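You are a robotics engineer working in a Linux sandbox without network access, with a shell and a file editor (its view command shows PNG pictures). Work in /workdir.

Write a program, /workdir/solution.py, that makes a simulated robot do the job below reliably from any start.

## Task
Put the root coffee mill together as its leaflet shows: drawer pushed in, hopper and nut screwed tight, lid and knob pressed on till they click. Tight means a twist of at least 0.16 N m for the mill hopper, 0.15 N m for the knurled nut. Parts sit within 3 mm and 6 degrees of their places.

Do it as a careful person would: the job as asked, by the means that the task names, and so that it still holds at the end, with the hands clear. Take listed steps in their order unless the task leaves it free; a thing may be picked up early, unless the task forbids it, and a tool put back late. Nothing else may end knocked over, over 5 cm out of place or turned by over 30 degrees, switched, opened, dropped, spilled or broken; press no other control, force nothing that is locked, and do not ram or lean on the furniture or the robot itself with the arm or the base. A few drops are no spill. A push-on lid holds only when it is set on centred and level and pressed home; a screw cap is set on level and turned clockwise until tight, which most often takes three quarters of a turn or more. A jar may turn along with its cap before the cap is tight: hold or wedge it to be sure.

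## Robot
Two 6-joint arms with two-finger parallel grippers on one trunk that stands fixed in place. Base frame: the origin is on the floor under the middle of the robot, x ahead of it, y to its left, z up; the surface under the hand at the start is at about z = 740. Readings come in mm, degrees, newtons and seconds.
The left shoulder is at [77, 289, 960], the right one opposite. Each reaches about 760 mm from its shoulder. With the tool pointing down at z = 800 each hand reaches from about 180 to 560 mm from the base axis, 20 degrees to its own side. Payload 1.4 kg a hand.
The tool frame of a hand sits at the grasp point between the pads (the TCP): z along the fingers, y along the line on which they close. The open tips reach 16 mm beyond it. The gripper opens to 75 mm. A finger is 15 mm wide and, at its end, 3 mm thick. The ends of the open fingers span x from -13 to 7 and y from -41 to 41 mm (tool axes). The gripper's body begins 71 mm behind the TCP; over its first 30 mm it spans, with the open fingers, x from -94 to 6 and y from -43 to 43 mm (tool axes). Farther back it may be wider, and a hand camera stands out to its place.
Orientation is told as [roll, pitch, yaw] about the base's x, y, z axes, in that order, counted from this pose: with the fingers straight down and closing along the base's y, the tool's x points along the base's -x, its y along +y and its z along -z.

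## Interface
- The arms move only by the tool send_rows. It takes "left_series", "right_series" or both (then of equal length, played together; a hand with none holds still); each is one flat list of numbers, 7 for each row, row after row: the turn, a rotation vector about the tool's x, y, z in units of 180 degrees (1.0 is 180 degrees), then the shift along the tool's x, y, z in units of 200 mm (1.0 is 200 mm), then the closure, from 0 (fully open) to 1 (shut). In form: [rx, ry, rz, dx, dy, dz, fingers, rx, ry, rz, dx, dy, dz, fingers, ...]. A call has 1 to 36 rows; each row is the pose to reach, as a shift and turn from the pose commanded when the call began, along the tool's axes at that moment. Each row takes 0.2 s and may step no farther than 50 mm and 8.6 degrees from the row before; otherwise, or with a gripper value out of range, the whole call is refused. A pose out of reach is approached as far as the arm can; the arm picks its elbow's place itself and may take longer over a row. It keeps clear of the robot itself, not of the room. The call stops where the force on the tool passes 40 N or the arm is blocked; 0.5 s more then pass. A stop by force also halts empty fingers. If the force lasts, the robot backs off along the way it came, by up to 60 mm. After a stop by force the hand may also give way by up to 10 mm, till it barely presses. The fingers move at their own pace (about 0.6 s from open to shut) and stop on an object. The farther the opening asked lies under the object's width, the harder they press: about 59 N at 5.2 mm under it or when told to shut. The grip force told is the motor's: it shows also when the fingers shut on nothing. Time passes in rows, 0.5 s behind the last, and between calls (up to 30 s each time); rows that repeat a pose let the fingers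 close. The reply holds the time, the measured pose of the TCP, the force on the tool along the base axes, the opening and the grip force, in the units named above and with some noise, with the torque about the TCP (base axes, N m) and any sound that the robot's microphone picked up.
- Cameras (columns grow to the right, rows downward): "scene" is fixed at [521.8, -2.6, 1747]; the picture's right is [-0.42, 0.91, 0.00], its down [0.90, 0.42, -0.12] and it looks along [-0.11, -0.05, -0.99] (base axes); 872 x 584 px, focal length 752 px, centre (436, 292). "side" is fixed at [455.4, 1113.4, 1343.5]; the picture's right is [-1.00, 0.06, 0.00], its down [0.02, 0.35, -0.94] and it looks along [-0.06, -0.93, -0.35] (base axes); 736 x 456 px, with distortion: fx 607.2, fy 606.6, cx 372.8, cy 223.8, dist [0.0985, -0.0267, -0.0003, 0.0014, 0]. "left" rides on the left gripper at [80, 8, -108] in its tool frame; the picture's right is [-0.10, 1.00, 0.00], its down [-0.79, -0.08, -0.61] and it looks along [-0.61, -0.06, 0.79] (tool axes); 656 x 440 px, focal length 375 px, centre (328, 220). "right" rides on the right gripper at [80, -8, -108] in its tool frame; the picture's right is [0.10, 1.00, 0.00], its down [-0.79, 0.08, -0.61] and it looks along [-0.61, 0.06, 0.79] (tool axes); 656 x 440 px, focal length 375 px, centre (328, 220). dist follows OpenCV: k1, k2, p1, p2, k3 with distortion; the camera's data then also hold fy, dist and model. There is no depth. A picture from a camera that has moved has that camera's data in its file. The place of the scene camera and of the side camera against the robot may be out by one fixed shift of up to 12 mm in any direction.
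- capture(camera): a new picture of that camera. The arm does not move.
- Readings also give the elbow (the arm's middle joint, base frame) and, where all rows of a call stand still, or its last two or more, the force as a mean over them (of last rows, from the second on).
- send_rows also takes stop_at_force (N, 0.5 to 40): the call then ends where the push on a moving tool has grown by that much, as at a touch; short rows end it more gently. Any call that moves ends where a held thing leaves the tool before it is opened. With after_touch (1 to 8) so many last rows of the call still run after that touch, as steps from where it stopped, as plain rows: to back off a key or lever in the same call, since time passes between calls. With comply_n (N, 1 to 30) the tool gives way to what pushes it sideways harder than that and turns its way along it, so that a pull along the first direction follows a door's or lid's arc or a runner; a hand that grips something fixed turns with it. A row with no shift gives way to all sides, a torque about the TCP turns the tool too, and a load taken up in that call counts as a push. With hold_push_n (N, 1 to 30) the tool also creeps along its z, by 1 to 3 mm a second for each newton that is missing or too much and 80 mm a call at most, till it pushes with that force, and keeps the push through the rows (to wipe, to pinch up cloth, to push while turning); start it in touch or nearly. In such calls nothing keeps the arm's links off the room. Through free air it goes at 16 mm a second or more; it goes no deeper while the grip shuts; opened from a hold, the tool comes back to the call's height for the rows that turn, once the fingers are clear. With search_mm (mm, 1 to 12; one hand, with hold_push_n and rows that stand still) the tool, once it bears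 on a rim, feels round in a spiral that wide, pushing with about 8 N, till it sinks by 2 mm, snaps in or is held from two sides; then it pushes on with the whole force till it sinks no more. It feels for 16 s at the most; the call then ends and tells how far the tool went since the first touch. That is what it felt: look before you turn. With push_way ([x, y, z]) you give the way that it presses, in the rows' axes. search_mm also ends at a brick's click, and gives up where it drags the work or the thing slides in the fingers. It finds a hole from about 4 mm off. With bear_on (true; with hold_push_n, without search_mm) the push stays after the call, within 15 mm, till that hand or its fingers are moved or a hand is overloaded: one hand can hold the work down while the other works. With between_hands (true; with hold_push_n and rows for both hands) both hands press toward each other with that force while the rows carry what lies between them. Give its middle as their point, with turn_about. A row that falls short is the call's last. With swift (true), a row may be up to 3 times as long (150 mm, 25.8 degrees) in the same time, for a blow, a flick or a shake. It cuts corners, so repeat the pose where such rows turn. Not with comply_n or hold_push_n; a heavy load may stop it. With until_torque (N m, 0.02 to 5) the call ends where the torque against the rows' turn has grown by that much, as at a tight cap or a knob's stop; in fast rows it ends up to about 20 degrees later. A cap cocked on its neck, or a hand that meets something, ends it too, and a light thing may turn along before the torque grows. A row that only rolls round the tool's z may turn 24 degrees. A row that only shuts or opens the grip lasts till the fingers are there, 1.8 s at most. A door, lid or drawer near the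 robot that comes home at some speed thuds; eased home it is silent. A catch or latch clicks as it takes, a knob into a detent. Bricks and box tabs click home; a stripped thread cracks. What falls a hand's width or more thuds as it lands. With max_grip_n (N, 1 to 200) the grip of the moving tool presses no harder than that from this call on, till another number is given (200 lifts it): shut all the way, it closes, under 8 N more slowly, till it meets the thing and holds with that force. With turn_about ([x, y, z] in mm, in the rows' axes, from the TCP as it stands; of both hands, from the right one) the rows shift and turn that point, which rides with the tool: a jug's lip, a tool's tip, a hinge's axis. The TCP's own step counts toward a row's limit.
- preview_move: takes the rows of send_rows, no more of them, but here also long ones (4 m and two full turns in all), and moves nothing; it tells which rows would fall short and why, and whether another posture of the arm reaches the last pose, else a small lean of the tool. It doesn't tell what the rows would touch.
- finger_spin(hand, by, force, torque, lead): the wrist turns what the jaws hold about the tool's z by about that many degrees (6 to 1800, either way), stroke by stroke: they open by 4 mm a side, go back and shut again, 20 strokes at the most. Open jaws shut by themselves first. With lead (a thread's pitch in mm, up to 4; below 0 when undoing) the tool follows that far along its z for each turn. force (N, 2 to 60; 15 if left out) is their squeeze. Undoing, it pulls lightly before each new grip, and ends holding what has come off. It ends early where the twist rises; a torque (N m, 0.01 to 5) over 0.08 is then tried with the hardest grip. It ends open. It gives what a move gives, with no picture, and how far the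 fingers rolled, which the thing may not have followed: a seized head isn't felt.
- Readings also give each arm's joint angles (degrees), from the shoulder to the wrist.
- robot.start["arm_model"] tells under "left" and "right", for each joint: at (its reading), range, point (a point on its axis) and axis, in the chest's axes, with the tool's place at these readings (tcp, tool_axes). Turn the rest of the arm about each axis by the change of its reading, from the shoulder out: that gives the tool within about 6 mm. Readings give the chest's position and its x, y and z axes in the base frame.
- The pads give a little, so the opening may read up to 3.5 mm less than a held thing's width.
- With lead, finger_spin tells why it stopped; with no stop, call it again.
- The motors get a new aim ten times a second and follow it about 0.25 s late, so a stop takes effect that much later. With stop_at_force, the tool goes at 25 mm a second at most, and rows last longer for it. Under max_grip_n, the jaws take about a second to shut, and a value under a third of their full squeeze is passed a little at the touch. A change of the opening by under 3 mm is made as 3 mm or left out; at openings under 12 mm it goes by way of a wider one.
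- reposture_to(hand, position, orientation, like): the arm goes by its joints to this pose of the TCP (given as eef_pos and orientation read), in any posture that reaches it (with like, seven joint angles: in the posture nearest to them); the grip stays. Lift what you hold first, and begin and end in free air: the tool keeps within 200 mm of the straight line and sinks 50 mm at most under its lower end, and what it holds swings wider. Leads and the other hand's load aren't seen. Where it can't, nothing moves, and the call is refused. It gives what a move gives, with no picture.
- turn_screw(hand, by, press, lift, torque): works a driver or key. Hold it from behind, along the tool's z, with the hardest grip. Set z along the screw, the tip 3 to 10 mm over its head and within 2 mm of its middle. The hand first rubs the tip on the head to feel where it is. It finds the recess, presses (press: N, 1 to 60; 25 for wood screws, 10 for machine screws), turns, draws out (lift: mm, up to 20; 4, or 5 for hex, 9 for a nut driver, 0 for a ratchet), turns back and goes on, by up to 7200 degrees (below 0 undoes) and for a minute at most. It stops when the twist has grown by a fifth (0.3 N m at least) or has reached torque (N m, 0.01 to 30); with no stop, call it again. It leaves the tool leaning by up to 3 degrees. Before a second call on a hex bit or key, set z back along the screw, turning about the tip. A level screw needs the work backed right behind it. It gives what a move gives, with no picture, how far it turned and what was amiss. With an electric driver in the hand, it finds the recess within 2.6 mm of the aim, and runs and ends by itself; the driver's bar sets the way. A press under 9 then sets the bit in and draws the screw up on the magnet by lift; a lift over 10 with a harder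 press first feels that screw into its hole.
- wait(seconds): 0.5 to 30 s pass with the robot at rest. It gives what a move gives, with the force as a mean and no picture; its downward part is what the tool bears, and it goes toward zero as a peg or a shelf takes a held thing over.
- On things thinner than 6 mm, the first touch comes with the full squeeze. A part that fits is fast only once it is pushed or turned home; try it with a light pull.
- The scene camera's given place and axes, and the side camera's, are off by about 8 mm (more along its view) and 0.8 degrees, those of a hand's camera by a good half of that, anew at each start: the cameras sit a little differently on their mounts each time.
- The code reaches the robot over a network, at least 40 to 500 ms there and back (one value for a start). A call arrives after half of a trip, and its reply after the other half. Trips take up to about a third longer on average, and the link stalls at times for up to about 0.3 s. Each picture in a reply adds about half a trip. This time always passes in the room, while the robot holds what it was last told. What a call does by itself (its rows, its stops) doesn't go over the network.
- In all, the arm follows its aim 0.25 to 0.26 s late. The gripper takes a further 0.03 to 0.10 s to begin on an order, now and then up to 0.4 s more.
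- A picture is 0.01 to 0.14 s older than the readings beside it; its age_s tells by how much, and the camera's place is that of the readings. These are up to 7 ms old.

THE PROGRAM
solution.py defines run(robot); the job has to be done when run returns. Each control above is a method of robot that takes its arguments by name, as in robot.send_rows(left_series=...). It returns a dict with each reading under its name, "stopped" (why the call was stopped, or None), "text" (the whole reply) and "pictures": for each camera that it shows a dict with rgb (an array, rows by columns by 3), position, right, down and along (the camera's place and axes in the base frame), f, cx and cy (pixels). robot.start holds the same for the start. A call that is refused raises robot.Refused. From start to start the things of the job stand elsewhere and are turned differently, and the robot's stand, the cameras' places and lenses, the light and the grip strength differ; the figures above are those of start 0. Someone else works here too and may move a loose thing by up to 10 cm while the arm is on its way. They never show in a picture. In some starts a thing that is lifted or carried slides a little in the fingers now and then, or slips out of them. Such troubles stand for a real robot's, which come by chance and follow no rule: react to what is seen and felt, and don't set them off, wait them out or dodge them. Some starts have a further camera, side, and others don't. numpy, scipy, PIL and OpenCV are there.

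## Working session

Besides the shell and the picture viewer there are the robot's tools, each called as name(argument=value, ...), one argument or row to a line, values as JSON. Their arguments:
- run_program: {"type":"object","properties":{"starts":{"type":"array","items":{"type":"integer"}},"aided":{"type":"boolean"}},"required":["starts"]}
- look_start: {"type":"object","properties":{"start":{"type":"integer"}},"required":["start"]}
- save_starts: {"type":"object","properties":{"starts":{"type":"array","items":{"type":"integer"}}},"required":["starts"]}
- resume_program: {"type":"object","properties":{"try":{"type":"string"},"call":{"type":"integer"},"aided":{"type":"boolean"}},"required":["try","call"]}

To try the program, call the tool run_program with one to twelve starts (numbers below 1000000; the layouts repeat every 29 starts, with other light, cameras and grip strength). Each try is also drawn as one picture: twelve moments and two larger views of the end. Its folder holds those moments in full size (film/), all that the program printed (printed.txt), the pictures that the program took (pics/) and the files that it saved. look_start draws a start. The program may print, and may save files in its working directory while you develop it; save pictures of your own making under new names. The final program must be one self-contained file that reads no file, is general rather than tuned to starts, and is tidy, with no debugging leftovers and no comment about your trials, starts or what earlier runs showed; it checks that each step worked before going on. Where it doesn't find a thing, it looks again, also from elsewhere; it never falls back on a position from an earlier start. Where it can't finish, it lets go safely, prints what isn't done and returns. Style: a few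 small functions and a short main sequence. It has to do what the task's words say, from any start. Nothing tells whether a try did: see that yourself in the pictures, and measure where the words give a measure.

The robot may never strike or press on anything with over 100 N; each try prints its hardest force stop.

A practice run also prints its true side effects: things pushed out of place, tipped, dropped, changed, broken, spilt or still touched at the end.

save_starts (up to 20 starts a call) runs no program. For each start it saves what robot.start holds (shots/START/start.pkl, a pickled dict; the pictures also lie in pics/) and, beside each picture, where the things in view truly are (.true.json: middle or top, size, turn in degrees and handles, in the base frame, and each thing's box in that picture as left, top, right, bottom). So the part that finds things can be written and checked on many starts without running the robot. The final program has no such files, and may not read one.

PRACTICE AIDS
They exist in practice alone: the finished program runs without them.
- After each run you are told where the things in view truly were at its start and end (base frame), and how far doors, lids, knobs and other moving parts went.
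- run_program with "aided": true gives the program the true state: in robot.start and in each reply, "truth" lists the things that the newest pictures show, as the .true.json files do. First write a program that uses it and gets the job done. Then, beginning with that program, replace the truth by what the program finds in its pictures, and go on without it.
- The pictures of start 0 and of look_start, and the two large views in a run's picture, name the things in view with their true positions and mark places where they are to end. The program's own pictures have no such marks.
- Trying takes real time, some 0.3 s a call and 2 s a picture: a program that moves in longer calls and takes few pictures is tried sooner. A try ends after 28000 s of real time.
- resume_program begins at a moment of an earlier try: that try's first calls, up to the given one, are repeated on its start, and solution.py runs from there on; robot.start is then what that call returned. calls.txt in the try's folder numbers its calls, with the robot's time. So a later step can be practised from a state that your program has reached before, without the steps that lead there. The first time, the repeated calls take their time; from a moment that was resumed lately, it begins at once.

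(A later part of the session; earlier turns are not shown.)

```bash
cd /workdir; cat src/7_hands.py src/8_job.py
```

```text
# ---------------------------------------------------------------- taking and carrying

PARK = {'left': np.array([75.0, -10, 95, 80, 0, 0]), 'right': np.array([-75.0, -10, 95, 80, 0, 0])}
FIXED = spread(0.05, 0.05, 0.05, 0.05, 0.05, 0.05)
FIRM_GRIP, SLID_GRIP = spread(1, 0.5, 1, 0.4, 1.3, 0.4), spread(3, 0.7, 3, 1, 5, 1.5)
ON_MILL = {'drawer': spread(4, 0.5, 0.5, 0.1, 0.1, 0.5), 'crank': spread(0.4, 0.4, 2, 1, 3, 3),
           'spindle': spread(0.5, 0.5, 3, 1, 1, 3), 'knob': spread(1, 3, 3, 1, 1, 0.01)}


def on_table(name, place, turn):
    """Freedom of a part that stands on the table."""
    return spread(place, place, 0.2, 0.1, 0.1, turn if name in PERIOD else 0.01)


class Hands:
    """Both arms at the bench; one works while the other is parked."""

    def __init__(self, robot):
        self.robot, self.arms = robot, [Arm(robot, side) for side in SHOULDER]
        for arm in self.arms:
            arm.calibrate_camera()
            arm.follow([arm.raised(arm.pose, [1070 - arm.pose[2, 3]])[0], PARK[arm.side]], speed=40)
        self.held = self.carry = self.gripped = self.in_hand = self.origin = None
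        self.bench = Bench(self.overview())
        self.planner = Planner(self.bench, self.arms)
        self.bench.survey(self.bench.overview, list(SHAPES))
        for arm in self.arms:
            self.align(arm)

    def overview(self):
        return View(self.robot.capture(camera='scene')['pictures']['scene'])

    def survey(self):
        """Finds the loose parts anew with the scene camera."""
        self.withdraw()
        self.bench.overview = self.overview()
        self.bench.survey(self.bench.overview, [name for name in SHAPES if name not in self.bench.fitted])

    def travel(self, goal):
        load = apply(self.in_hand, corners_of(SHAPES[self.held])) if self.held else np.zeros((0, 3))
        self.arm.follow(self.planner.route(self.arm, goal, load))

    def park(self):
        if abs(self.arm.q - PARK[self.arm.side]).max() > 8:
            self.travel(self.arm.pose_at(PARK[self.arm.side]))

    def use(self, arm):
        if arm is not self.arm and self.arm is not self.bench.guard:
            self.park()
        self.arm = arm

    def withdraw(self):
        """Parks the working arm, then the one that stands guard."""
        if self.bench.guard:
            self.use(self.bench.guard)
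            self.bench.guard = None
        self.park()

    def align(self, arm):
        """Lets an arm learn its errors from views of the mill."""
        bench = self.bench
        self.use(arm)
        for distance in (300, 200):
            self.travel(self.planner.viewpoint(arm, bench.mill[:3, 3] + (0, 0, 60), distance, ['mill']))
            view = arm.look()
            guess = search(view, MILL_FROM_ABOVE, bench.mill[:2, 3], 90, 180)[0][1]
            guess = guess @ spin('z', -90 * round(yaw_of(inv(bench.mill) @ guess) / 90))
            if not self.see_mill(view, guess):
                raise Trouble(f'the {arm.side} camera does not see the mill')

    def in_view(self, without):
        """What may hide things from the camera."""
        held = [(SHAPES[self.held], self.arm.pose @ self.in_hand)] if self.held else []
        return held + list(self.bench.things([*without, 'shelf', 'leaflet']).values())

    def see_mill(self, view, guess=None, unsure=()):
        """Corrects the arm's errors by the mill and those of its parts whose place is sure."""
        bench = self.bench
        sure = [name for name in bench.fitted if name not in (*unsure, 'crank', 'knob')]
        return self.arm.observe(view, bench.assembly(sure), bench.mill, FIXED, self.in_view(['mill', *sure]), guess) is not None

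    def see_fitted(self, name, view=None, swing=180):
        """Measures a part on the mill and gives its pose in the mill's frame; None if it is not seen there."""
        arm, bench = self.arm, self.bench
        if view is None:
            view = arm.look()
            self.see_mill(view, unsure=[name])
        shape, pose, others = SHAPES[name], bench.fitted[name], self.in_view([name])
        if name == 'crank':
            turned = [bench.about_axis(turn) @ pose @ spin('y', dip) for turn in range(-swing, swing, 3) for dip in (-7, 0, 7)]
            pose = max(turned, key=lambda option: confirmed(view, shape, option, others))
        pose = arm.observe(view, shape, pose, ON_MILL.get(name, spread(0.6, 0.6, 3, 1, 1, 0.01)), others)
        if pose is None:
            return None
        bench.fitted[name] = pose
        return inv(bench.mill) @ pose

    def see_part(self, name, radius):
        """Measures where a loose part stands, seeking it first within the radius."""
        arm, bench, view = self.arm, self.bench, self.arm.look()
        self.see_mill(view)
        shape, pose = SHAPES[name], bench.loose[name]
        if name == 'spindle':
            shape, pose = BLOCK + [Placed(shape, shift(z=2))], bench.block
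        others = self.in_view([name, 'block'])
        if radius:
            found = search(view, SPINDLE_IN_BLOCK if name == 'spindle' else shape, pose[:2, 3], radius, PERIOD.get(name, 0))
            if not found or found[0][0] < 0.3:
                raise Trouble(f'the {name} is not where it was')
            turn = wrap(yaw_of(found[0][1]) - yaw_of(pose), PERIOD[name]) if name in PERIOD else 0
            guesses = [upright(*found[0][1][:2, 3], yaw=yaw_of(pose) + turn + more)
                       for more in (range(-45, 45, 15) if name == 'spindle' else [0])]
            fits = [fit(view, shape, guess, on_table(name, 4, 6), others) for guess in guesses]
            pose = max(fits, key=lambda found: found.support).pose
        if not radius and len(edges_in_view(view, shape, pose, others)) < 40:
            return
        pose = arm.observe(view, shape, pose, on_table(name, 3, 3), others)
        if pose is None:
            raise Trouble(f'the {name} is not where it was')
        bench.put(name, upright(*pose[:2, 3], yaw=yaw_of(pose)))

    def fit_held(self, view, in_hand, slack):
        """Fits the held part; slack is how it may have moved, in tool axes."""
        follow = to_vector(inv(in_hand) @ np.array([from_vector(step) for step in np.eye(6)]) @ in_hand).T
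        follow[5] *= self.held in PERIOD
        doubt = follow @ slack @ follow.T + FIXED
        return fit(view, SHAPES[self.held], self.arm.pose @ in_hand, doubt, self.in_view([])[1:])

    def see_held(self, view):
        """Measures how the part sits in the fingers, where it may have slid or tipped."""
        found, slid = (self.fit_held(view, self.gripped, slack) for slack in (FIRM_GRIP, SLID_GRIP))
        if max(found.support, slid.support) < 0.45:
            drops = np.arange(3, corners_of(SHAPES[self.held])[:, 2].max() - self.carry.hold.tip, 6)
            guesses = [shift(z=10) @ spin('y', tip) @ shift(z=-10) @ self.gripped @ shift(z=-drop)
                       for drop in drops for tip in (-10, 0, 10)]
            slid = max([slid] + [self.fit_held(view, guess, SLID_GRIP) for guess in guesses], key=lambda f: f.support)
        if slid.support > max(found.support + 0.06, 0.36):
            found, self.gripped = slid, inv(self.arm.pose) @ slid.pose
        if found.support < 0.3:
            raise Trouble(f'the {self.held} has shifted in the fingers')
        self.in_hand = inv(self.arm.pose) @ found.pose

    def inspect(self, name):
        """Looks at a loose part from near; tells how far it is from where it was thought to be."""
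        place = self.bench.loose[name][:3, 3]
        self.travel(self.planner.viewpoint(self.arm, place + (0, 0, 12), 190, [name]))
        self.see_part(name, 40)
        return norm(self.bench.loose[name][:3, 3] - place)

    def grip(self, name, hold, force=200):
        self.arm.set_gap(0, max_grip_n=force)
        if abs(self.arm.gap - hold.width + 1.5) > 3.5:
            raise Trouble(f'the fingers missed the {name}')

    def take(self, carry):
        arm, bench, name = self.arm, self.bench, carry.name
        arm.set_gap(carry.hold.opening)
        above = corners_of(SHAPES[name])[:, 2].max() - carry.hold.tip + 10
        self.travel(shift(z=np.clip(above, 20, 30)) @ bench.loose[name] @ carry.tool)
        self.see_part(name, 0)
        grip = bench.loose[name] @ carry.tool
        arm.move(grip)
        self.see_part(name, 0)
        arm.settle(bench.loose[name] @ carry.tool, (1.5, 1.5, 1.5), tries=4)
        self.in_hand = self.gripped = inv(arm.pose) @ bench.loose[name]
        self.grip(name, carry.hold)
        self.held, self.carry = name, carry
        self.origin = bench.loose.pop(name)
        for _ in range(3):
            missing = self.origin[2, 3] + 25 - (arm.pose @ self.in_hand)[2, 3]
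            if missing > 7:
                arm.lift(missing)
                self.see_held(arm.look())

    def carry_to(self, goal):
        self.travel(goal @ inv(self.in_hand))

    def locate(self):
        """Measures the held part against the mill and gives its pose in the mill's frame."""
        view = self.arm.look()
        self.see_mill(view)
        self.see_held(view)
        if self.held == 'knob':
            self.see_fitted('crank', view, 12)
        return inv(self.bench.mill) @ self.arm.pose @ self.in_hand

    def line_up(self, goal, within):
        """Brings the held part to a pose at the mill, by sight."""
        for _ in range(5):
            self.locate()
            if self.arm.is_at(goal, self.in_hand, within):
                break
            self.arm.move(goal, self.in_hand)

    def release(self):
        """Opens the fingers and tells where the part was left."""
        pose = self.arm.pose @ self.in_hand
        self.arm.relax()
        self.arm.set_gap(self.carry.hold.opening)
        self.held = None
        return pose

    def put_down(self, goal):
        name, arm = self.held, self.arm
        self.carry_to(shift(z=20) @ goal)
        arm.move(shift(z=-2) @ goal, self.in_hand, free=False)
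        pose = self.release()
        self.bench.put(name, upright(*pose[:2, 3], yaw=yaw_of(pose)))
        arm.lift(25)

    def recover(self):
        """Puts back what is still held, withdraws and looks anew."""
        arm = self.arm
        if self.held and arm.gap > 2:
            arm.lift(30)
            if self.held == 'spindle':
                return
            self.put_down(self.origin)
        else:
            self.held = None
            arm.set_gap(min(arm.gap + 14, 75))
            arm.lift(30)
        self.survey()


# ---------------------------------------------------------------- the steps of the job

UP = np.array([0, 0, 1.0])
# Heights over the table at which a part can catch on its way down, and last the one at which it rests.
LEDGES = {'spindle': (80, 64.2), 'burr': (88.5, 82), 'hopper': (93, 86), 'lid': (167.7, 159.6, 153.5, 127.5),
          'spacer': (167.7, 159.6, 153.5, 142.7), 'crank': (167.7, 159.6, 152.8), 'nut': (171, 167),
          'knob': (178.5, 166)}
# Where to try next when it has caught: along and across the line of sight, and turned.
SEEKING = [(0, 0, 0), (0, 0, 0), (1, 0, 5), (-1, 0, -5), (0, 1, 0), (0, -1, 0), (2, 0, 10), (-2, 0, -10),
           (1, 1, 5), (-1, -1, -5), (1, -1, 0), (-1, 1, 0)]
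SNUG, TIGHT = 0.2, 0.42    # N m; the second is a reading, of which up to 0.2 is the wrist's own friction
SQUEEZE = {'hopper': 20, 'nut': 40}


def at_height(pose, height):
    return shift(z=TABLE + height - pose[2, 3]) @ pose


def fetch(hands, name):
    """Takes a part and brings it before its seat, having set aside what is in the way."""
    for _ in range(10):
        if hands.held:
            hands.carry_to(shift(*hands.bench.mill[:3, :3] @ SEATS[name][1]) @ hands.carry.goal)
            return
        carry = hands.planner.next_carry(name)
        hands.use(carry.arm)
        if hands.inspect(carry.name) < 12:
            hands.take(carry)
            if carry.goal[2, 3] < TABLE + 5:
                hands.put_down(carry.goal)
    raise Trouble(f'the way for the {name} could not be cleared')


def goal_of(hands, name):
    """Where the held part belongs; the knob follows the crank's pin."""
    goal = hands.carry.goal
    if name == 'knob':
        return upright(*apply(hands.bench.fitted['crank'], [(PIN, 0, 22)])[0, :2], goal[2, 3], yaw_of(goal))
    return goal


def sink(hands, aim, ledges):
    """Lowers the held part, leaning on it a little where it catches; tells at which height it ends."""
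    for depth in np.linspace(ledges[0], ledges[-1] - 5, int((ledges[0] - ledges[-1]) / 22) + 2)[1:]:
        for lean in (0, 12):
            hands.arm.move(at_height(aim, depth - lean), hands.in_hand, speed=2.5, free=False)
            height = hands.locate()[2, 3]
            if height < depth + 7.5:
                break
        else:
            break
    return height


def lower(hands, name):
    """Lets the held part down onto its seat; where it catches, lifts it and tries a little aside."""
    arm, ledges, first = hands.arm, np.array(LEDGES[name]), LEDGES[name][0]
    if hands.locate()[2, 3] > first + 30:
        hands.line_up(at_height(goal_of(hands, name), 176), (2, 4, 2))
        arm.move(at_height(goal_of(hands, name), first + 9), hands.in_hand, speed=6)
    beyond = 0.0
    for along, across, turn in SEEKING:
        goal = goal_of(hands, name)
        sight = goal[:3, 3] - (arm.pose @ arm.mount)[:3, 3]
        step, turn = (1.7, 0) if ledges[0] == first else (0.9, turn * (name == 'crank'))
        aside = apply(spin('z', bearing(sight)), [(step * along - beyond, step * across, 0)])[0]
        aim = shift(*aside) @ goal @ spin('z', turn)
        hands.line_up(at_height(aim, ledges[0] + 6), (0.9, 3.5, 1.2))
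        height = sink(hands, aim, ledges)
        ledges = ledges[abs(ledges - height).argmin():]
        if len(ledges) == 1:
            return
        if ledges[0] == first:
            beyond = np.clip(0.7 * (height - first) * norm(sight[:2]) / max(-sight[2], 50), -1.5, 1.5)
        arm.move(at_height(aim, ledges[0] + 6), hands.in_hand, speed=4)
    raise Trouble(f'the {name} does not go on')


def leave(hands, name):
    """Lets a part go on the mill and lifts the hand off it."""
    if hands.held:
        hands.bench.fitted[name] = hands.release()
    hands.arm.lift(35)


def check(hands, name, seat):
    """Looks whether a part sits on its seat, given in the mill's frame."""
    bench = hands.bench
    pose = hands.see_fitted(name)
    if pose is None or norm(pose[:3, 3] - seat[:3, 3]) > 2:
        middle = apply(bench.mill @ seat, corners_of(SHAPES[name])).max(0) * UP + (bench.mill @ seat)[:3, 3] * (1, 1, 0)
        hands.travel(hands.planner.viewpoint(hands.arm, middle, 160, [name]))
        pose = hands.see_fitted(name)
    if pose is None:
        del bench.fitted[name]
        raise Trouble(f'the {name} is not on the mill')
    if norm(pose[:3, 3] - seat[:3, 3]) > 2.5 or tilt_of(pose) > (12 if name == 'crank' else 5):
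        raise Trouble(f'the {name} is not home')
    if name not in ('crank', 'knob'):
        bench.fitted[name] = bench.mill @ seat @ spin('z', 90 * round(yaw_of(inv(seat) @ pose) / 90))


def reach(hands, name, tool, hold):
    """Brings the open hand around a part on the mill; tool is the TCP pose in the frame of its seat."""
    arm, bench = hands.arm, hands.bench
    arm.set_gap(hold.opening)
    for above in (25, 0):
        grip = upright(*bench.fitted[name][:3, 3], yaw_of(bench.mill)) @ tool
        if above:
            hands.travel(shift(z=above) @ grip)
        else:
            arm.move(grip)
        hands.see_fitted(name)
    arm.settle(upright(*bench.fitted[name][:3, 3], yaw_of(bench.mill)) @ tool, (2, 2.5, 2))


def bring(hands, name):
    """Has a part in hand on its seat: fetches it, or takes hold again where an earlier go left it."""
    bench, carry = hands.bench, hands.carry
    if name not in bench.fitted:
        fetch(hands, name)
        lower(hands, name)
        return
    hands.use(carry.arm)
    reach(hands, name, spin('z', yaw_of(inv(bench.mill) @ carry.goal)) @ carry.tool, carry.hold)
    hands.grip(name, carry.hold)
    hands.held, hands.in_hand = name, inv(hands.arm.pose) @ upright(*bench.fitted.pop(name)[:3, 3], yaw_of(carry.goal))
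    hands.gripped = hands.in_hand
    if hands.locate()[2, 3] > LEDGES[name][-1] + 2:
        lower(hands, name)


def set_on(hands, name):
    bring(hands, name)
    leave(hands, name)
    check(hands, name, shift(z=-2 * (name == 'burr')) @ SEATS[name][0])


def press_on(hands, name):
    """Sets a part on and presses it, harder and harder, till it clicks."""
    bring(hands, name)
    arm = hands.arm
    rest, place = arm.command, arm.pose @ hands.in_hand
    for force in range(4, 45, 4):
        stopped = arm.play(np.linspace(arm.command, rest + arm.preload(-force * UP, hands.in_hand), 5)[1:])
        gone = difference(arm.pose @ hands.in_hand, place)
        if stopped or arm.reply.get('heard') or norm(gone[:2]) > 15 or gone[2] < -20:
            break
    if not stopped:
        arm.play(np.linspace(arm.command, rest, 8)[1:])
    hands.locate()
    leave(hands, name)
    check(hands, name, SEATS[name][0])


def slide_in(hands, name):
    """Slides the drawer in as far as the grip allows, then pushes it home with the fingertips."""
    bench, out = hands.bench, hands.bench.mill[:3, 0]
    home = shift(19, 0, 11.2)
    if name not in bench.fitted:
        fetch(hands, name)
        goal = hands.carry.goal
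        hands.line_up(shift(*51 * out) @ goal, (0.9, 1.2, 0.8))
        hands.arm.move(shift(*35 * out) @ goal, hands.in_hand, speed=3, free=False)
        if hands.locate()[0, 3] > SEATS[name][0][0, 3] + 42:
            raise Trouble('the drawer does not go in')
        hands.arm.move(shift(z=-1.5) @ goal, hands.in_hand, speed=5, free=False)
        hands.locate()
        leave(hands, name)
    arm, tool = hands.planner.drawer_push()
    hands.use(arm)
    arm.set_gap(30)
    hands.travel(shift(*(bench.fitted[name][:3, 3] - (bench.mill @ home)[:3, 3]) @ out * out + 16 * out) @ tool)
    hands.see_mill(arm.look(), unsure=[name])
    arm.move(shift(*-2 * out) @ tool, speed=4, free=False)
    rest = arm.command
    arm.play(np.linspace(rest, rest + arm.preload(-7 * out, FINGERTIP), 7)[1:])
    arm.play(np.linspace(arm.command, rest, 5)[1:])
    arm.move(shift(*30 * out) @ tool)
    bench.fitted[name] = bench.mill @ home
    hands.travel(hands.planner.viewpoint(arm, apply(bench.mill, [(52, 0, 35)])[0], 170, [name]))
    check(hands, name, home)


def turning(hands, angle, step):
    """Commands that turn the hand about the spindle, bearing lightly down."""
    arm = hands.arm
    turns = hands.bench.about_axis(np.linspace(0, angle, int(abs(angle) / step) + 2)[1:])
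    return arm.joints_for(turns @ arm.pose) + arm.droop + arm.preload(-4 * UP)


def twist(hands, angle):
    """Turns what the fingers hold; tells whether its resistance ended the stroke."""
    aims = turning(hands, angle, 5)
    return bool(hands.arm.play([*aims, aims[-1] - hands.arm.preload(-4 * UP)], until_torque=SNUG))


def pull_tight(hands, angle):
    """Turns on in small steps; tells whether the twist got high enough."""
    arm = hands.arm
    for aim in turning(hands, angle, 3):
        if arm.play([aim]) or arm.twist > TIGHT:
            break
    tight = arm.twist > TIGHT
    arm.relax()
    return tight


def tighten(hands, name, stroke):
    """Screws a cap down stroke by stroke, and pulls it tight once it resists."""
    arm, hold, bench, snug = stroke.arm, HOLDS[name][0], hands.bench, False
    hands.use(arm)
    reach(hands, name, stroke.tool, hold)
    for _ in range(int(3600 / stroke.angle)):
        hands.grip(name, hold, SQUEEZE[name])
        tight = snug and pull_tight(hands, -min(stroke.angle, 60))
        snug = not snug and twist(hands, -stroke.angle)
        arm.set_gap(hold.opening)
        height = bench.fitted[name][2, 3] - TABLE
        if tight and height < SEATS[name][0][2, 3] + 1.8:
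            return leave(hands, name)
        grip = at_height(bench.mill, height) @ stroke.tool
        arm.move(grip, speed=30)
        if hands.see_fitted(name) is None:
            raise Trouble(f'the {name} is not seen')
        arm.settle(grip, (2.5, 3, 3))
    raise Trouble(f'the {name} does not screw down')


def start_thread(hands, name):
    """Sets a cap on and gives it its first part of a turn."""
    if name not in hands.bench.fitted:
        bring(hands, name)
        twist(hands, -FIRST_STROKE)
        leave(hands, name)


def screw_hopper(hands, name):
    start_thread(hands, name)
    tighten(hands, name, hands.planner.stroke(name))
    check(hands, name, SEATS[name][0])


def crank_direction(hands):
    """How far the crank is turned from the leaflet's direction."""
    pose = hands.see_fitted('crank')
    if pose is None:
        hands.travel(hands.planner.viewpoint(hands.arm, hands.bench.mill[:3, 3] + 157 * UP, 200, ['crank', 'nut']))
        pose = hands.see_fitted('crank')
    if pose is None:
        raise Trouble('the crank is not seen')
    return wrap(yaw_of(pose) - yaw_of(SEATS['crank'][0]))


def screw_nut(hands, name):
    """The spindle turns along with the nut, so the other hand stops the crank meanwhile."""
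    start_thread(hands, name)
    crank_direction(hands)
    stroke, stop = hands.planner.crank_stop()
    guard = next(arm for arm in hands.arms if arm is not stroke.arm)
    hands.use(guard)
    guard.set_gap(0)
    hands.travel(shift(z=30) @ stop)
    hands.see_mill(guard.look(), unsure=[name])
    guard.move(stop)
    hands.see_mill(guard.look(), unsure=[name])
    guard.settle(stop, (3, 3, 3))
    hands.bench.guard = guard
    tighten(hands, name, stroke)
    check(hands, name, SEATS[name][0])
    hands.withdraw()
    guard.set_gap(40)


def aim_crank(hands, name):
    """Turns the crank by the tight nut to where the leaflet shows it."""
    stroke, hold = hands.planner.stroke('nut'), HOLDS['nut'][0]
    hands.use(stroke.arm)
    hands.travel(hands.planner.viewpoint(hands.arm, hands.bench.mill[:3, 3] + 157 * UP, 200, ['crank', 'nut']))
    for _ in range(7):
        angle = np.clip(-crank_direction(hands), -stroke.angle, stroke.angle)
        if abs(angle) < 2:
            return
        reach(hands, 'nut', spin('z', -(stroke.angle + angle) / 2) @ stroke.tool, hold)
        hands.grip('nut', hold, SQUEEZE['nut'])
        twist(hands, angle)
        hands.arm.set_gap(hold.opening)
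        leave(hands, 'nut')
    raise Trouble('the crank does not turn to its place')


STEPS = [(slide_in, 'drawer'), (set_on, 'spindle'), (set_on, 'burr'), (screw_hopper, 'hopper'), (press_on, 'lid'),
         (set_on, 'spacer'), (set_on, 'crank'), (screw_nut, 'nut'), (aim_crank, 'crank'), (press_on, 'knob')]


def attempt(hands, step, name):
    """Does a step; after a trouble it recovers and tries again."""
    for count in range(5):
        try:
            if count:
                hands.recover()
            return step(hands, name)
        except Trouble as trouble:
            print(f'{name}: {trouble}')
    raise Trouble(f'the {name} could not be fitted')


def run(robot):
    hands = Hands(robot)
    try:
        for step, name in STEPS:
            attempt(hands, step, name)
    except Trouble as trouble:
        print('Not done:', trouble)
    hands.withdraw()
```

```bash
cd /workdir; cat dev/log.py dev/show.sh dev/ov.py dev/dry.py dev/build.sh; ls shots | head -50; df -h /workdir /tmp; du -sh runs
```

```text
import pickle as _pk, time as _time, os as _os, sys as _sys
np.set_printoptions(precision=1, suppress=True, linewidth=170)
_DBG = open('dbg.txt', 'w'); _ROBOT = []; _H = []
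def dbg(*a):
    print(f'[{_ROBOT[0].n}]', *a, file=_DBG, flush=True)
class _Log:
    def __init__(s, robot):
        s._r = robot; s.start = robot.start; s.Refused = robot.Refused; s.n = 0; s.t = 0; s.wall = {}; s.t0 = _time.time()
        s._f = open('log.pkl', 'wb'); s._put('start', {}, robot.start); _ROBOT.append(s)
    def _put(s, name, kw, out):
        o = dict(out); s.last = out
        o['pictures'] = {c: {k: (v if k != 'rgb' else cv2.imencode('.jpg', np.ascontiguousarray(v[..., ::-1]), [cv2.IMWRITE_JPEG_QUALITY, 96, cv2.IMWRITE_JPEG_SAMPLING_FACTOR, cv2.IMWRITE_JPEG_SAMPLING_FACTOR_444])[1].tobytes()) for k, v in p.items()} for c, p in out.get('pictures', {}).items()}
        _pk.dump((name, kw, o), s._f); s._f.flush()
    def __getattr__(s, name):
        fn = getattr(s._r, name)
        def call(**kw):
            t0 = _time.time(); out = fn(**kw); s.wall[name] = s.wall.get(name, 0) + _time.time() - t0; s.n += 1; s._put(name, kw, out); s.t = out.get('t', s.t)
            extra = {k: str(v)[:110] for k, v in out.items() if k not in ('text', 't', 'pictures', 'truth') and not k.startswith(('left', 'right', 'chest', 'stopped in')) and v is not None}
            extra.pop('stops so far', 0)
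            if name != 'capture' and 'out of reach' in out['text']: extra['reach'] = out['text'][out['text'].index('out of reach'):][40:170]
            if name != 'capture' and extra: dbg('EVENT', extra)
            return out
        return call
_QUIET = []; _fit = fit; _FITS = open('fits.pkl', 'wb')
def fit(view, shape, guess, doubt, others=()):
    f = _fit(view, shape, guess, doubt, others)
    if _QUIET: _QUIET.append((view, shape, guess, doubt, others, f)); return f
    return _note(view, shape, guess, doubt, others, f)
def _note(view, shape, guess, doubt, others, f):
    name = next((n for n, s in SHAPES.items() if s is shape), 'fingers' if isinstance(shape, np.ndarray) else 'mill' if shape[0] is BODY[0] else 'other')
    px = [view.pixels(apply(p, e[:, :3])) if len(e) else np.zeros((0, 2)) for p in (guess, f.pose) for e in [edges_in_view(view, shape, p, others)]]
    _pk.dump(dict(n=_ROBOT[0].n, name=name, px=px, support=f.support, count=f.count, view=view.pose, guess=guess, pose=f.pose, doubt=doubt, certainty=f.certainty, others=[([(type(s).__name__, vars(s)) for s in sh if not isinstance(s, Placed)], p) for sh, p in others], placed=[(next(n for n in SHAPES if SHAPES[n] is s.shape), s.pose) for s in shape if isinstance(s, Placed)]), _FITS); _FITS.flush()
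    if not _QUIET: dbg(f'  fit {name} s={f.support:.2f} n={f.count} d={difference(f.pose, guess)}')
    return f
_held = Hands.see_held
def _sh(self, view):
    _QUIET.append(0); before = self.gripped
    try: return _held(self, view)
    finally:
        Q = _QUIET[1:]; _QUIET.clear()
        slid = max(Q[1:] or Q, key=lambda q: q[-1].support)
        _note(*(Q[0] if self.gripped is before else slid))
        if self.gripped is not before or slid[-1].support > Q[0][-1].support + 0.03: dbg('  SLID' if self.gripped is not before else '  (wide)', f'{Q[0][-1].support:.2f} {slid[-1].support:.2f}', difference(slid[-1].pose, Q[0][2]))
Hands.see_held = _sh
def _short(p): return 'None' if p is None else f'{p[:3,3]} {to_vector(inv(spin("z",yaw_of(p)))@p)[3:5]} yaw {yaw_of(p):.1f}'
def _wrap(owner, name, before=None, after=None):
    fn = owner[name] if isinstance(owner, dict) else getattr(owner, name)
    def traced(*a, **k):
        if before: before(*a, **k)
        r = fn(*a, **k)
        if after: after(r, *a, **k)
        return r
    traced.__name__ = name
    owner.__setitem__(name, traced) if isinstance(owner, dict) else setattr(owner, name, traced)
def _say(n): return lambda *a, **k: dbg(f't={_ROBOT[0].t:.0f}', n, *[x for x in a if isinstance(x, (str, int, float))])
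for _n in ('take', 'put_down', 'survey', 'recover'): _wrap(Hands, _n, _say(_n))
for _n in ('lower', 'leave', 'check', 'reach'): _wrap(globals(), _n, _say(_n))
_lag = lambda a: a.command - a.droop - a.q
_wrap(Hands, 'locate', after=lambda p, h: dbg('   AT', _short(p), 'gap', h.arm.gap, 'lag', _lag(h.arm)))
_wrap(Hands, 'see_fitted', after=lambda p, h, name, *a, **k: dbg('   SEEN', name, _short(p)))
_wrap(Planner, 'next_carry', after=lambda c, *a: dbg('CARRY', c.name, c.arm.side, c.lean, c.heading, round(c.cost, 1), HOLDS[c.name].index(c.hold), c.goal[:3, 3]))
_wrap(globals(), 'tighten', lambda h, n, s: dbg(f't={_ROBOT[0].t:.0f} tighten', s.arm.side, round(tilt_of(s.tool @ DOWN)), s.angle, round(s.cost, 1)))
def _tw(r, h, *a):
    a, g = h.arm, h.bench.guard
    if g: g.read(a.reply)
    dbg('   TWIST', r, 'T', 100 * np.array(a.reply[a.side + '_ft_torque']), 'F', a.reply[a.side + '_contact_force'], 'lag', _lag(a), 'gap', a.gap, *(('guard', _lag(g)) if g else ()))
_wrap(globals(), 'twist', after=_tw)
_follow = Arm.follow
def _f(self, path, *a, **k):
    q0 = self.q; _follow(self, path, *a, **k)
    dbg('  follow', self.side[0], int(abs(path[-1] - q0).max()), 'miss', spin('z', -self.q[0])[:3, :3] @ difference(self.pose, self.pose_at(path[-1]))[:3], '' if k.get('free', a[1] if len(a) > 1 else True) else 'contact')
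Arm.follow = _f
def _pl(r, arm, *a, **k):
    if _sys._getframe(2).f_code.co_name == 'press_on': dbg('   PRESS', _short(inv(_H[0].bench.mill) @ arm.pose @ _H[0].in_hand), 'F', arm.reply[arm.side + '_contact_force'])
    if _sys._getframe(2).f_code.co_name == 'pull_tight': dbg('   PULL', arm.twist, 'yaw', round(yaw_of(arm.pose), 1))
_wrap(Arm, 'play', after=_pl)
Trouble.__init__ = lambda s, *a: dbg('TROUBLE', *a)
_wrap(globals(), 'attempt', lambda h, step, name: (_H.append(h), save(h, f'{[s[0].__name__ + s[1] for s in STEPS].index(step.__name__ + name)}'), dbg(f't={_ROBOT[0].t:.0f} STEP', step.__name__, name)))
_run = run
def run(robot):
    try: return _run(_Log(robot))
    finally: dbg(f't={_ROBOT[0].t:.0f} END cpu', round(_time.process_time()), 'wall', round(_time.time() - _ROBOT[0].t0))
def save(h, tag):
    b = dict(vars(h.bench)); ov = b.pop('overview'); b['guard'] = None; c = h.carry
    d = dict(arms=[{k: v for k, v in vars(a).items() if k not in ('robot', 'reply')} for a in h.arms], bench=b, ov=(ov.rgb.astype(np.uint8), ov.focal, ov.centre, ov.pose),
             hands={k: v for k, v in vars(h).items() if k not in ('robot', 'arms', 'arm', 'bench', 'planner', 'carry')}, arm=h.arms.index(h.arm), n=_ROBOT[0].n,
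             carry=c and dict(vars(c), arm=h.arms.index(c.arm), hold=HOLDS[c.name].index(c.hold)))
    _pk.dump(d, open(f'ck_{tag}.pkl', 'wb'))
def load(robot, folder, tag):
    d = _pk.load(open(f'/workdir/runs/{folder}/ck_{tag}.pkl', 'rb')); h = Hands.__new__(Hands); vars(h).update(d['hands']); h.robot = robot; h.arms = []
    for s in d['arms']:
        a = Arm.__new__(Arm); vars(a).update(s); a.robot = robot; a.reply = robot.start; h.arms.append(a)
    h.bench = Bench.__new__(Bench); vars(h.bench).update(d['bench']); rgb, f, c, pose = d['ov']
    h.bench.overview = View(dict(rgb=rgb, f=f, cx=c[0] + .5, cy=c[1] + .5), pose); h.planner = Planner(h.bench, h.arms); h.arm = h.arms[d['arm']]
    c = d['carry']; h.carry = c and Carry(**dict(c, arm=h.arms[c['arm']], hold=HOLDS[c['name']][c['hold']])); _H.append(h)
    return h
#!/bin/bash
# show.sh RUN 'from regex' [lines] ['drop regex']
sed -n "/$2/,\$p" /workdir/runs/$1/dbg.txt | grep -v "${4:- fit \| follow }" | sed 's/ gap [0-9.]* lag.*//; s/  */ /g; s/\[ /[/g; s/; the commanded pose.*//' | cut -c1-130 | head -${3:-60}
"""ov.py RUN n1 n2 .. | all | name : overlays of the fits; -z zoom crops"""
import sys,pickle,glob,cv2,numpy as np; sys.path.insert(0,'/workdir/dev'); import rd
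def fits(p):
    f=open(p+'/fits.pkl','rb'); F=[]
    while True:
        try: F.append(pickle.load(f))
        except EOFError: return F
if __name__=='__main__':
    a=sys.argv[1:]; opt={x[1]:x[2:] for x in a if x[0]=='-'}; a=[x for x in a if x[0]!='-']
    p=sorted(glob.glob(f'/workdir/runs/{a[0]}*'))[0]; L=rd.load(p,False); F=fits(p); ims=[]
    ns=[]
    for x in a[1:]:
        if x.isdigit(): ns.append(int(x))
        elif ':' in x: lo,hi=map(int,x.split(':')); ns+=[n for n in range(lo,min(hi+1,len(L))) if L[n][2]['pictures']]
        else: ns+=sorted({f['n'] for f in F if x in('all',f['name'])})
    z=float(opt.get('z') or 1)
    for n in ns:
        im=cv2.imdecode(np.frombuffer(list(L[n][2]['pictures'].values())[0]['rgb'],np.uint8),1); h,w=im.shape[:2]
        cx,cy=map(int,opt['c'].split(',')) if 'c' in opt else (w/2,h/2)
        W,H=(int(opt['w']),int(opt['w'])) if 'w' in opt else (656,440)
        M=np.array([[z,0,W/2-z*cx],[0,z,H/2-z*cy]]); im=cv2.warpAffine(im,M,(W,H),flags=cv2.INTER_CUBIC); k=0
        for f in F:
            if f['n']==n and f['count'] and 'n' not in opt:
                for px,col in list(zip(f['px'],((255,128,0),(0,255,0) if f['name']=='mill' else (255,0,255))))[0 if 'g' in opt else 1:]:
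                    for u in px*z+M[:,2]:
                        if 0<=u[0]<W-1 and 0<=u[1]<H-1: im[int(round(u[1])),int(round(u[0]))]=col
                k+=1; cv2.putText(im,f"{f['name']} {f['support']:.2f}",(3,14+14*k),0,0.45,(0,255,255),1)
        cv2.putText(im,str(n),(3,14),0,0.5,(255,255,255),1); ims.append(im)
    rd.sheet(ims,int(opt.get('k') or min(len(ims),3)),scale=float(opt.get('s') or 1),bgr=True)
"""dry.py starts: the planner alone through the whole job"""
from tplan import *
import os
for s in map(int,sys.argv[1:]):
    if not os.path.exists(f'/workdir/shots/{s}/bench.pkl'): continue
    b,P=bench(s); t0=time.time(); out=f'{s:2d} {b.mill[0,3]:.0f},{b.mill[1,3]:.0f},{yaw_of(b.mill):.0f}'
    for n in SHAPES:
        try:
            for k in range(10):
                c=P.next_carry(n); e=min(c.arm.joints_for(p@c.tool)[2] for p in (b.loose[c.name],c.goal))
                aside=c.goal[2,3]<TABLE+5
                if aside or c.cost>7 or e<40: out+=f' | {c.name[:4]}{"~" if aside else ""} {c.arm.side[0]}{c.lean[0]:.0f} c{c.cost:.0f} e{e:.0f}'
                if aside: b.put(c.name,c.goal)
                else: break
        except Trouble as e: out+=' | !!'+str(e)
        del b.loose[n]; b.fitted[n]=P.seat(n)
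        try:
            if n=='drawer': P.drawer_push()
            if n=='hopper': P.stroke(n)
            if n=='nut': P.stroke(n); b.fitted['crank']=P.seat('crank')@spin('z',-45); P.crank_stop(); b.fitted['crank']=P.seat('crank')
        except Trouble as e: out+=' | !!'+str(e)
    print(out,f'{time.time()-t0:.0f}s',flush=True)
#!/bin/bash
# usage: build.sh [extra files appended]
cd /workdir; cat src/[1-9]*.py > dev/sol.py; cp dev/sol.py solution.py
for f in "$@"; do cat $f >> solution.py; done
python3 -c "import ast;ast.parse(open('/workdir/solution.py').read())"
0
1
10
11
12
13
14
15
16
17
18
19
2
20
21
22
23
24
25
26
27
28
3
4
5
6
7
8
9
Filesystem      Size  Used Avail Use% Mounted on
/dev/vda        252G  2.9G   79G   4% /
/dev/vda        252G  2.9G   79G   4% /
1.2G	runs
```

View /workdir/start0/pics/000_scene.png

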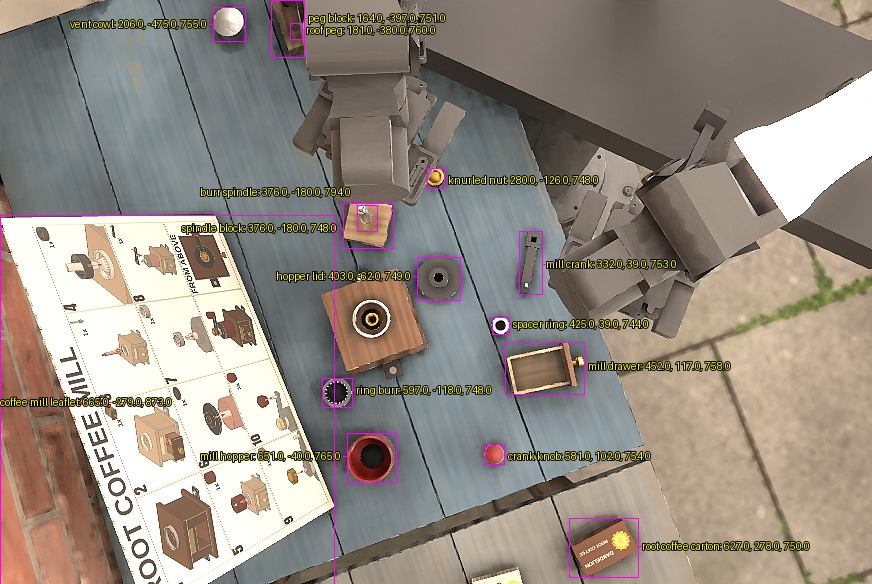

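```bash
cd /workdir; ls runs/026_start2 runs/026_start0; cat runs/026_start2/printed.txt | head -20; sed -n '/^\[7[0-9]\]/,/^\[10[0-9]\]/p' runs/026_start2/dbg.txt | cut -c1-150 | head -80
```

```text
runs/026_start0:
calls.txt
ck_0.pkl
ck_1.pkl
ck_2.pkl
ck_3.pkl
ck_4.pkl
ck_5.pkl
ck_6.pkl
ck_7.pkl
ck_8.pkl
ck_9.pkl
dbg.txt
film
film.png
fits.pkl
log.pkl
pics
printed.txt
solution.py

runs/026_start2:
calls.txt
ck_0.pkl
dbg.txt
film
film.png
fits.pkl
log.pkl
pics
printed.txt
solution.py
drawer: the left arm did not arrive: stopped in row 7 (left hand): the held thing left the tool; the commanded pose is now the measured one
drawer: the way for the drawer could not be cleared
drawer: the way for the drawer could not be cleared
drawer: the way for the drawer could not be cleared
drawer: the way for the drawer could not be cleared
Not done: the drawer could not be fitted
[72]   follow l 4 miss [ 0.8 -0.6  0.9] 
[72] CARRY drawer right [7.5 0. ] 270 2.3 1 [489.3  26.  753. ]
[74]   follow l 120 miss [-2.1  0.8 -0.5] 
[76]   follow r 106 miss [ 0.4  0.3 -2. ] 
[77]   fit mill s=0.00 n=0 d=[0. 0. 0. 0. 0. 0.]
[77]   fit drawer s=0.31 n=568 d=[ 0.6  0.8 -0.2  0.   0.   0.6]
[77]   fit drawer s=0.52 n=568 d=[-3.6 -2.4 -4.8  1.  -0.8  0.1]
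[77] CARRY drawer right [7.5 0. ] 270 2.2 1 [489.3  26.  753. ]
[78]   follow r 7 miss [-0.5 -0.3 -1.6] 
[79]   fit mill s=0.00 n=0 d=[0. 0. 0. 0. 0. 0.]
[79]   fit drawer s=0.65 n=597 d=[-0.3 -0.3 -0.1  0.1  0.   0.7]
[79]   fit drawer s=0.65 n=597 d=[ 0.1  0.1 -0.1  0.2  0.  -0. ]
[79] CARRY drawer right [7.5 0. ] 270 2.4 1 [489.3  26.  753. ]
[80]   follow r 5 miss [-2.5  0.1 -0.7] 
[81]   fit mill s=0.00 n=0 d=[0. 0. 0. 0. 0. 0.]
[81]   fit drawer s=0.48 n=569 d=[-5.9 -3.1 -0.1  0.1 -0.   0.8]
[81]   fit drawer s=0.52 n=573 d=[-0.1 -0.  -0.1  0.4 -0.5 -0.1]
[81] CARRY drawer right [7.5 0. ] 270 2.3 1 [489.3  26.  753. ]
[82]   follow r 5 miss [ 0.9 -0.2  0.3] 
[83]   fit mill s=0.00 n=0 d=[0. 0. 0. 0. 0. 0.]
[83]   fit drawer s=0.63 n=596 d=[-0.2  0.1 -0.1  0.   0.1  0.8]
[83]   fit drawer s=0.64 n=597 d=[-0.   0.  -0.1  0.   0.2 -0. ]
[83] CARRY drawer right [7.5 0. ] 270 2.4 1 [489.3  26.  753. ]
[84]   follow r 5 miss [-2.4  0.1 -2.7] 
[85]   fit mill s=0.00 n=0 d=[0. 0. 0. 0. 0. 0.]
[85]   fit drawer s=0.50 n=570 d=[-6.3 -3.5 -0.1  0.1 -0.   0.7]
[85]   fit drawer s=0.52 n=572 d=[ 0.2  0.2 -0.1  0.2 -0.2 -0. ]
[85] CARRY drawer right [7.5 0. ] 270 2.3 1 [489.3  26.  753. ]
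[86]   follow r 5 miss [ 0.9 -0.3  0.9] 
[87]   fit mill s=0.00 n=0 d=[0. 0. 0. 0. 0. 0.]
[87]   fit drawer s=0.62 n=596 d=[-0.3  0.1 -0.2 -0.   0.1  0.8]
[87]   fit drawer s=0.64 n=596 d=[-0.   0.  -0.2 -0.   0.2  0. ]
[87] CARRY drawer right [7.5 0. ] 270 2.4 1 [489.3  26.  753. ]
[88]   follow r 6 miss [-2.4 -0.5 -1.2] 
[89]   fit mill s=0.00 n=0 d=[0. 0. 0. 0. 0. 0.]
[89]   fit drawer s=0.49 n=572 d=[-6.2 -3.7 -0.   0.1 -0.1  0.7]
[89]   fit drawer s=0.52 n=574 d=[ 0.1  0.1 -0.   0.2 -0.3 -0. ]
[89] CARRY drawer left [15.  0.] 90 2.3 1 [489.3  26.  753. ]
[91]   follow r 106 miss [-2.1  1.4  3.1] 
[93]   follow l 135 miss [-0.9 -1.7 -4.6] 
[94]   fit mill s=0.00 n=0 d=[0. 0. 0. 0. 0. 0.]
[94]   fit drawer s=0.60 n=544 d=[-0.4 -0.5  0.2 -0.1  0.1  0.6]
[94]   fit drawer s=0.63 n=544 d=[-0.2  0.3  0.5 -0.1  0.3 -0.1]
[94] CARRY drawer right [7.5 0. ] 270 2.4 1 [489.3  26.  753. ]
[96]   follow l 135 miss [-1.9 -1.4  5.5] 
[98]   follow r 106 miss [-0.1 -0.2 -4.7] 
[99]   fit mill s=0.00 n=0 d=[0. 0. 0. 0. 0. 0.]
[99]   fit drawer s=0.49 n=565 d=[-6.  -3.4 -0.2  0.1 -0.1  0.8]
[99]   fit drawer s=0.52 n=566 d=[ 0.2  0.2 -0.3  0.2 -0.3 -0. ]
[99] TROUBLE the way for the drawer could not be cleared
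[99] t=372 recover
[101]   follow r 6 miss [-0.8 -1.2  0.8] 
```

```bash
cd /workdir; python3 dev/ov.py 026_start2 79 81 83 85 -k2 && echo ok; sed -n '1,200p' runs/026_start2/dbg.txt | grep -v ' fit \| follow ' | head -30 | cut -c1-200
```

```text
ok
[17] t=68 STEP slide_in drawer
[17] CARRY drawer left [12.5  0. ] 270 5.9 2 [ 329.5 -133.8  740. ]
[22] t=100 take
[33] t=133 put_down
[38] CARRY lid left [0. 0.] 315 5.7 0 [449.3 226.  740. ]
[40] t=163 take
[48] t=183 put_down
[49] EVENT {'stopped': 'stopped in row 7 (left hand): the held thing left the tool; the commanded pose is now the measured one'}
[49] TROUBLE the left arm did not arrive: stopped in row 7 (left hand): the held thing left the tool; the commanded pose is now the measured one
[49] t=187 recover
[52] t=196 survey
[55] CARRY lid left [0. 0.] 345 5.7 0 [305.3  58.  740. ]
[58] t=225 take
[67] t=250 put_down
[72] CARRY drawer right [7.5 0. ] 270 2.3 1 [489.3  26.  753. ]
[77] CARRY drawer right [7.5 0. ] 270 2.2 1 [489.3  26.  753. ]
[79] CARRY drawer right [7.5 0. ] 270 2.4 1 [489.3  26.  753. ]
[81] CARRY drawer right [7.5 0. ] 270 2.3 1 [489.3  26.  753. ]
[83] CARRY drawer right [7.5 0. ] 270 2.4 1 [489.3  26.  753. ]
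[85] CARRY drawer right [7.5 0. ] 270 2.3 1 [489.3  26.  753. ]
[87] CARRY drawer right [7.5 0. ] 270 2.4 1 [489.3  26.  753. ]
[89] CARRY drawer left [15.  0.] 90 2.3 1 [489.3  26.  753. ]
[94] CARRY drawer right [7.5 0. ] 270 2.4 1 [489.3  26.  753. ]
[99] TROUBLE the way for the drawer could not be cleared
[99] t=372 recover
[101] t=380 survey
[104] CARRY drawer right [7.5 0. ] 270 2.4 1 [489.3  26.  753. ]
[107] CARRY drawer left [15.  0.] 90 2.3 1 [489.3  26.  753. ]
[112] CARRY drawer right [7.5 0. ] 270 2.4 1 [489.3  26.  753. ]
[117] CARRY drawer right [7.5 0. ] 270 2.3 1 [489.3  26.  753. ]
```

View /tmp/a.png

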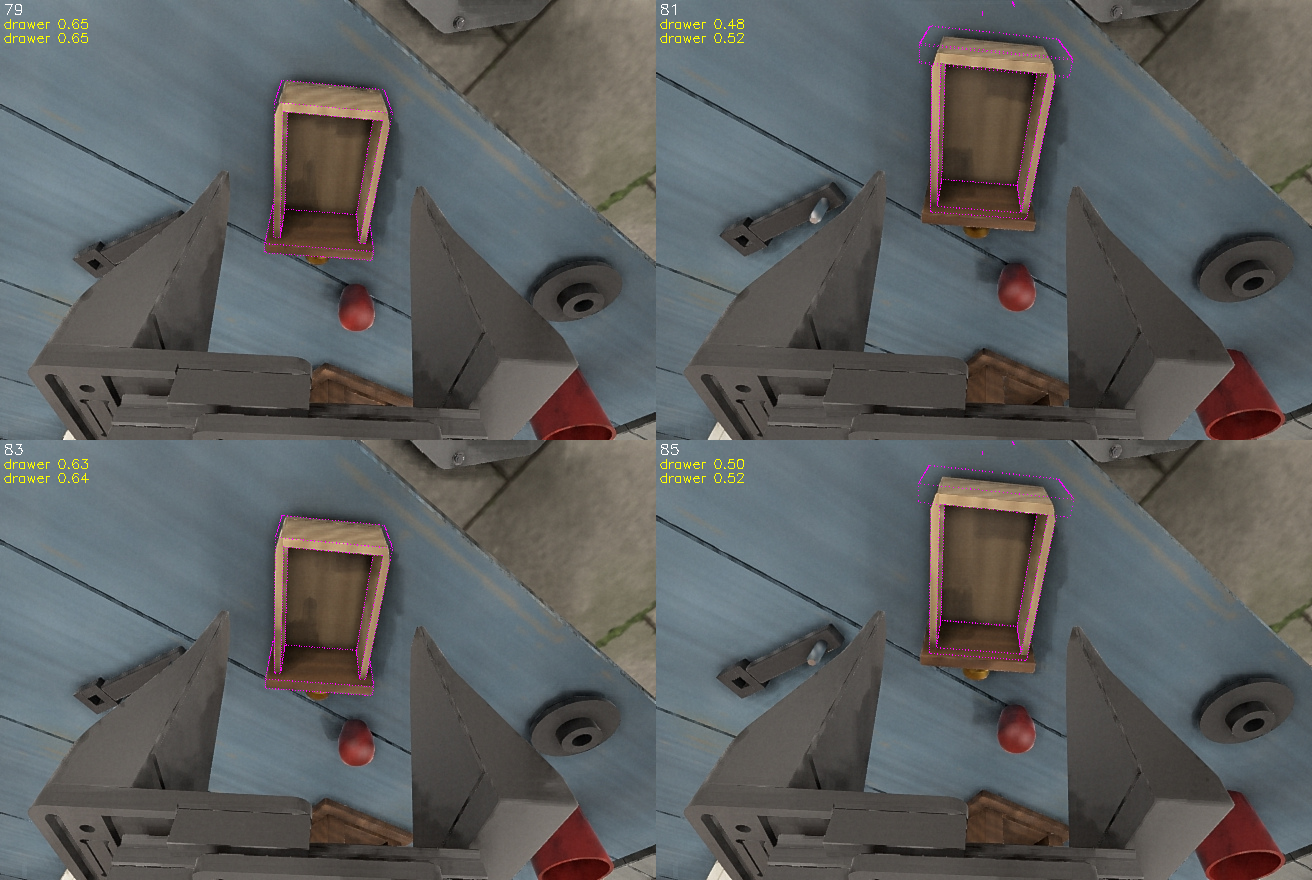

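```bash
cd /workdir/dev; cat tplan.py rd.py; cat ../shots/5/pics/*scene*.true.json | head -c 1500; ls ../shots/5 ../shots/5/pics
```

```text
"""tplan.py starts: seat plans (drawer push, strokes, crank stop) on the saved benches"""
import sys,json,time; sys.path.insert(0,'/workdir/dev')
from sol import *; import rd,pickle,types
def bench(s):
    st=pickle.load(open(f'/workdir/shots/{s}/start.pkl','rb')); mill,leaf,T,vp=pickle.load(open(f'/workdir/shots/{s}/bench.pkl','rb'))
    b=Bench.__new__(Bench); b.mill,b.leaflet,b.loose,b.fitted,b.block,b.guard,b.overview=mill,leaf,{},{},None,None,View(st['pictures']['scene'],vp)
    for n in T: b.put(n,T[n])
    r=types.SimpleNamespace(start=st); return b,Planner(b,[Arm(r,'left'),Arm(r,'right')])
pitch=lambda T:np.degrees(np.arccos(-T[2,2]))
if __name__=='__main__':
  for s in map(int,sys.argv[1:]):
    if not __import__('os').path.exists(f'/workdir/shots/{s}/bench.pkl'): continue
    b,P=bench(s); t0=time.time(); out=f'{s:2d} {b.mill[0,3]:.0f},{b.mill[1,3]:.0f},{yaw_of(b.mill):.0f}'
    for n in SHAPES:
        del b.loose[n]; b.fitted[n]=P.seat(n)
        try:
            if n=='drawer': a,T=P.drawer_push(); out+=f' | push {a.side[0]}{pitch(T):.0f}'
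            if n in CAPS: k=P.stroke(n); out+=f' | {n} {k.arm.side[0]}{pitch(k.tool):.0f} {k.angle} c{k.cost:.1f}'
            if n=='nut':
                for turn in (0,-45):
                    b.fitted['crank']=P.seat('crank')@spin('z',turn); k,T=P.crank_stop(); q=[a for a in P.arms if a is not k.arm][0].joints_for(T)
                    out+=f' | {k.arm.side[0]}{pitch(k.tool):.0f} {k.angle} c{k.cost:.1f} B{pitch(T):.0f} at {bearing((inv(b.mill)@T)[:3,3]):.0f}'
        except Trouble as e: out+=' | '+str(e)
    print(out,f'{time.time()-t0:.0f}s',flush=True)
import pickle,cv2,numpy as np,glob
np.set_printoptions(precision=2,suppress=True,linewidth=170)
def load(run,img=True):
    p=glob.glob(f'/workdir/runs/{run:03d}_*')[0] if isinstance(run,int) else run
    f=open(p+'/log.pkl','rb'); L=[]
    while True:
        try: n,kw,o=pickle.load(f)
        except EOFError: break
        for c,pc in o.get('pictures',{}).items():
            if img: pc['rgb']=np.ascontiguousarray(cv2.imdecode(np.frombuffer(pc['rgb'],np.uint8),1)[...,::-1])
        L.append((n,kw,o))
    return L
def sheet(ims,cols,path='/tmp/a.png',scale=1,bgr=False):
    h=max(i.shape[0] for i in ims); w=max(i.shape[1] for i in ims)
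    rows=(len(ims)+cols-1)//cols; S=np.zeros((h*rows,w*cols,3),np.uint8)
    for k,i in enumerate(ims): S[k//cols*h:k//cols*h+i.shape[0],k%cols*w:k%cols*w+i.shape[1]]=i
    if scale!=1: S=cv2.resize(S,None,fx=scale,fy=scale,interpolation=cv2.INTER_AREA if scale<1 else cv2.INTER_CUBIC)
    cv2.imwrite(path,S if bgr else S[...,::-1])
{"time_s": 0.0, "things": [{"name": "mill drawer", "centre": [527.0, 46.0, 758.0], "size": [58.0, 98.0, 36.0], "yaw": 173.0, "tilt": 0, "foot_top_z": [740.0, 776.0], "box": [315, 299, 368, 368]}, {"name": "burr spindle", "centre": [398.0, -218.0, 794.0], "size": [25.0, 25.0, 103.0], "yaw": -137.0, "tilt": 0, "foot_top_z": [742.0, 845.0], "box": [452, 164, 468, 189]}, {"name": "ring burr", "centre": [291.0, -146.0, 748.0], "size": [38.0, 38.0, 16.0], "yaw": 138.0, "tilt": 0, "foot_top_z": [740.0, 756.0], "box": [507, 229, 533, 255]}, {"name": "spacer ring", "centre": [447.0, -375.0, 744.0], "size": [22.0, 22.0, 9.0], "yaw": -132.0, "tilt": 0, "foot_top_z": [740.0, 749.0], "box": [441, 71, 455, 87]}, {"name": "mill crank", "centre": [417.0, -294.0, 753.0], "size": [84.0, 20.0, 26.0], "yaw": 63.0, "tilt": 0, "foot_top_z": [740.0, 765.0], "box": [437, 108, 479, 157]}, {"name": "mill hopper", "centre": [661.0, -66.0, 765.0], "size": [58.0, 58.0, 50.0], "yaw": 131.0, "tilt": 0, "foot_top_z": [740.0, 790.0], "box": [244, 223, 291, 266]}, {"name": "hopper lid", "centre": [430.0, -78.0, 749.0], "size": [58.0, 58.0, 18.0], "yaw": 52.0, "tilt": 0, "foot_top_z": [740.0, 758.0], "box": [403, 249, 441, 287]}, {"name": "knurled nut", "centre": [618.0, -115.0, 748.0], "size": [25.0, 25.0, 17.0], "yaw": -143.0, "tilt": 0, "foot_top_z": [740.0, 757.0], "box": [297, 212, 315, 229]}, {"name": "crank knob", "centre": [321.0, -235.0, 754.0], "size": [25.0, 25.0, 29.0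], "yaw": 76.0, "tilt": 0, "foo../shots/5:
bench.pkl
mill.pkl
pics
start.pkl

../shots/5/pics:
000_left.json
000_left.png
000_left.true.json
000_right.json
000_right.png
000_right.true.json
000_scene.json
000_scene.png
000_scene.true.json
000_side.json
000_side.png
000_side.true.json
```

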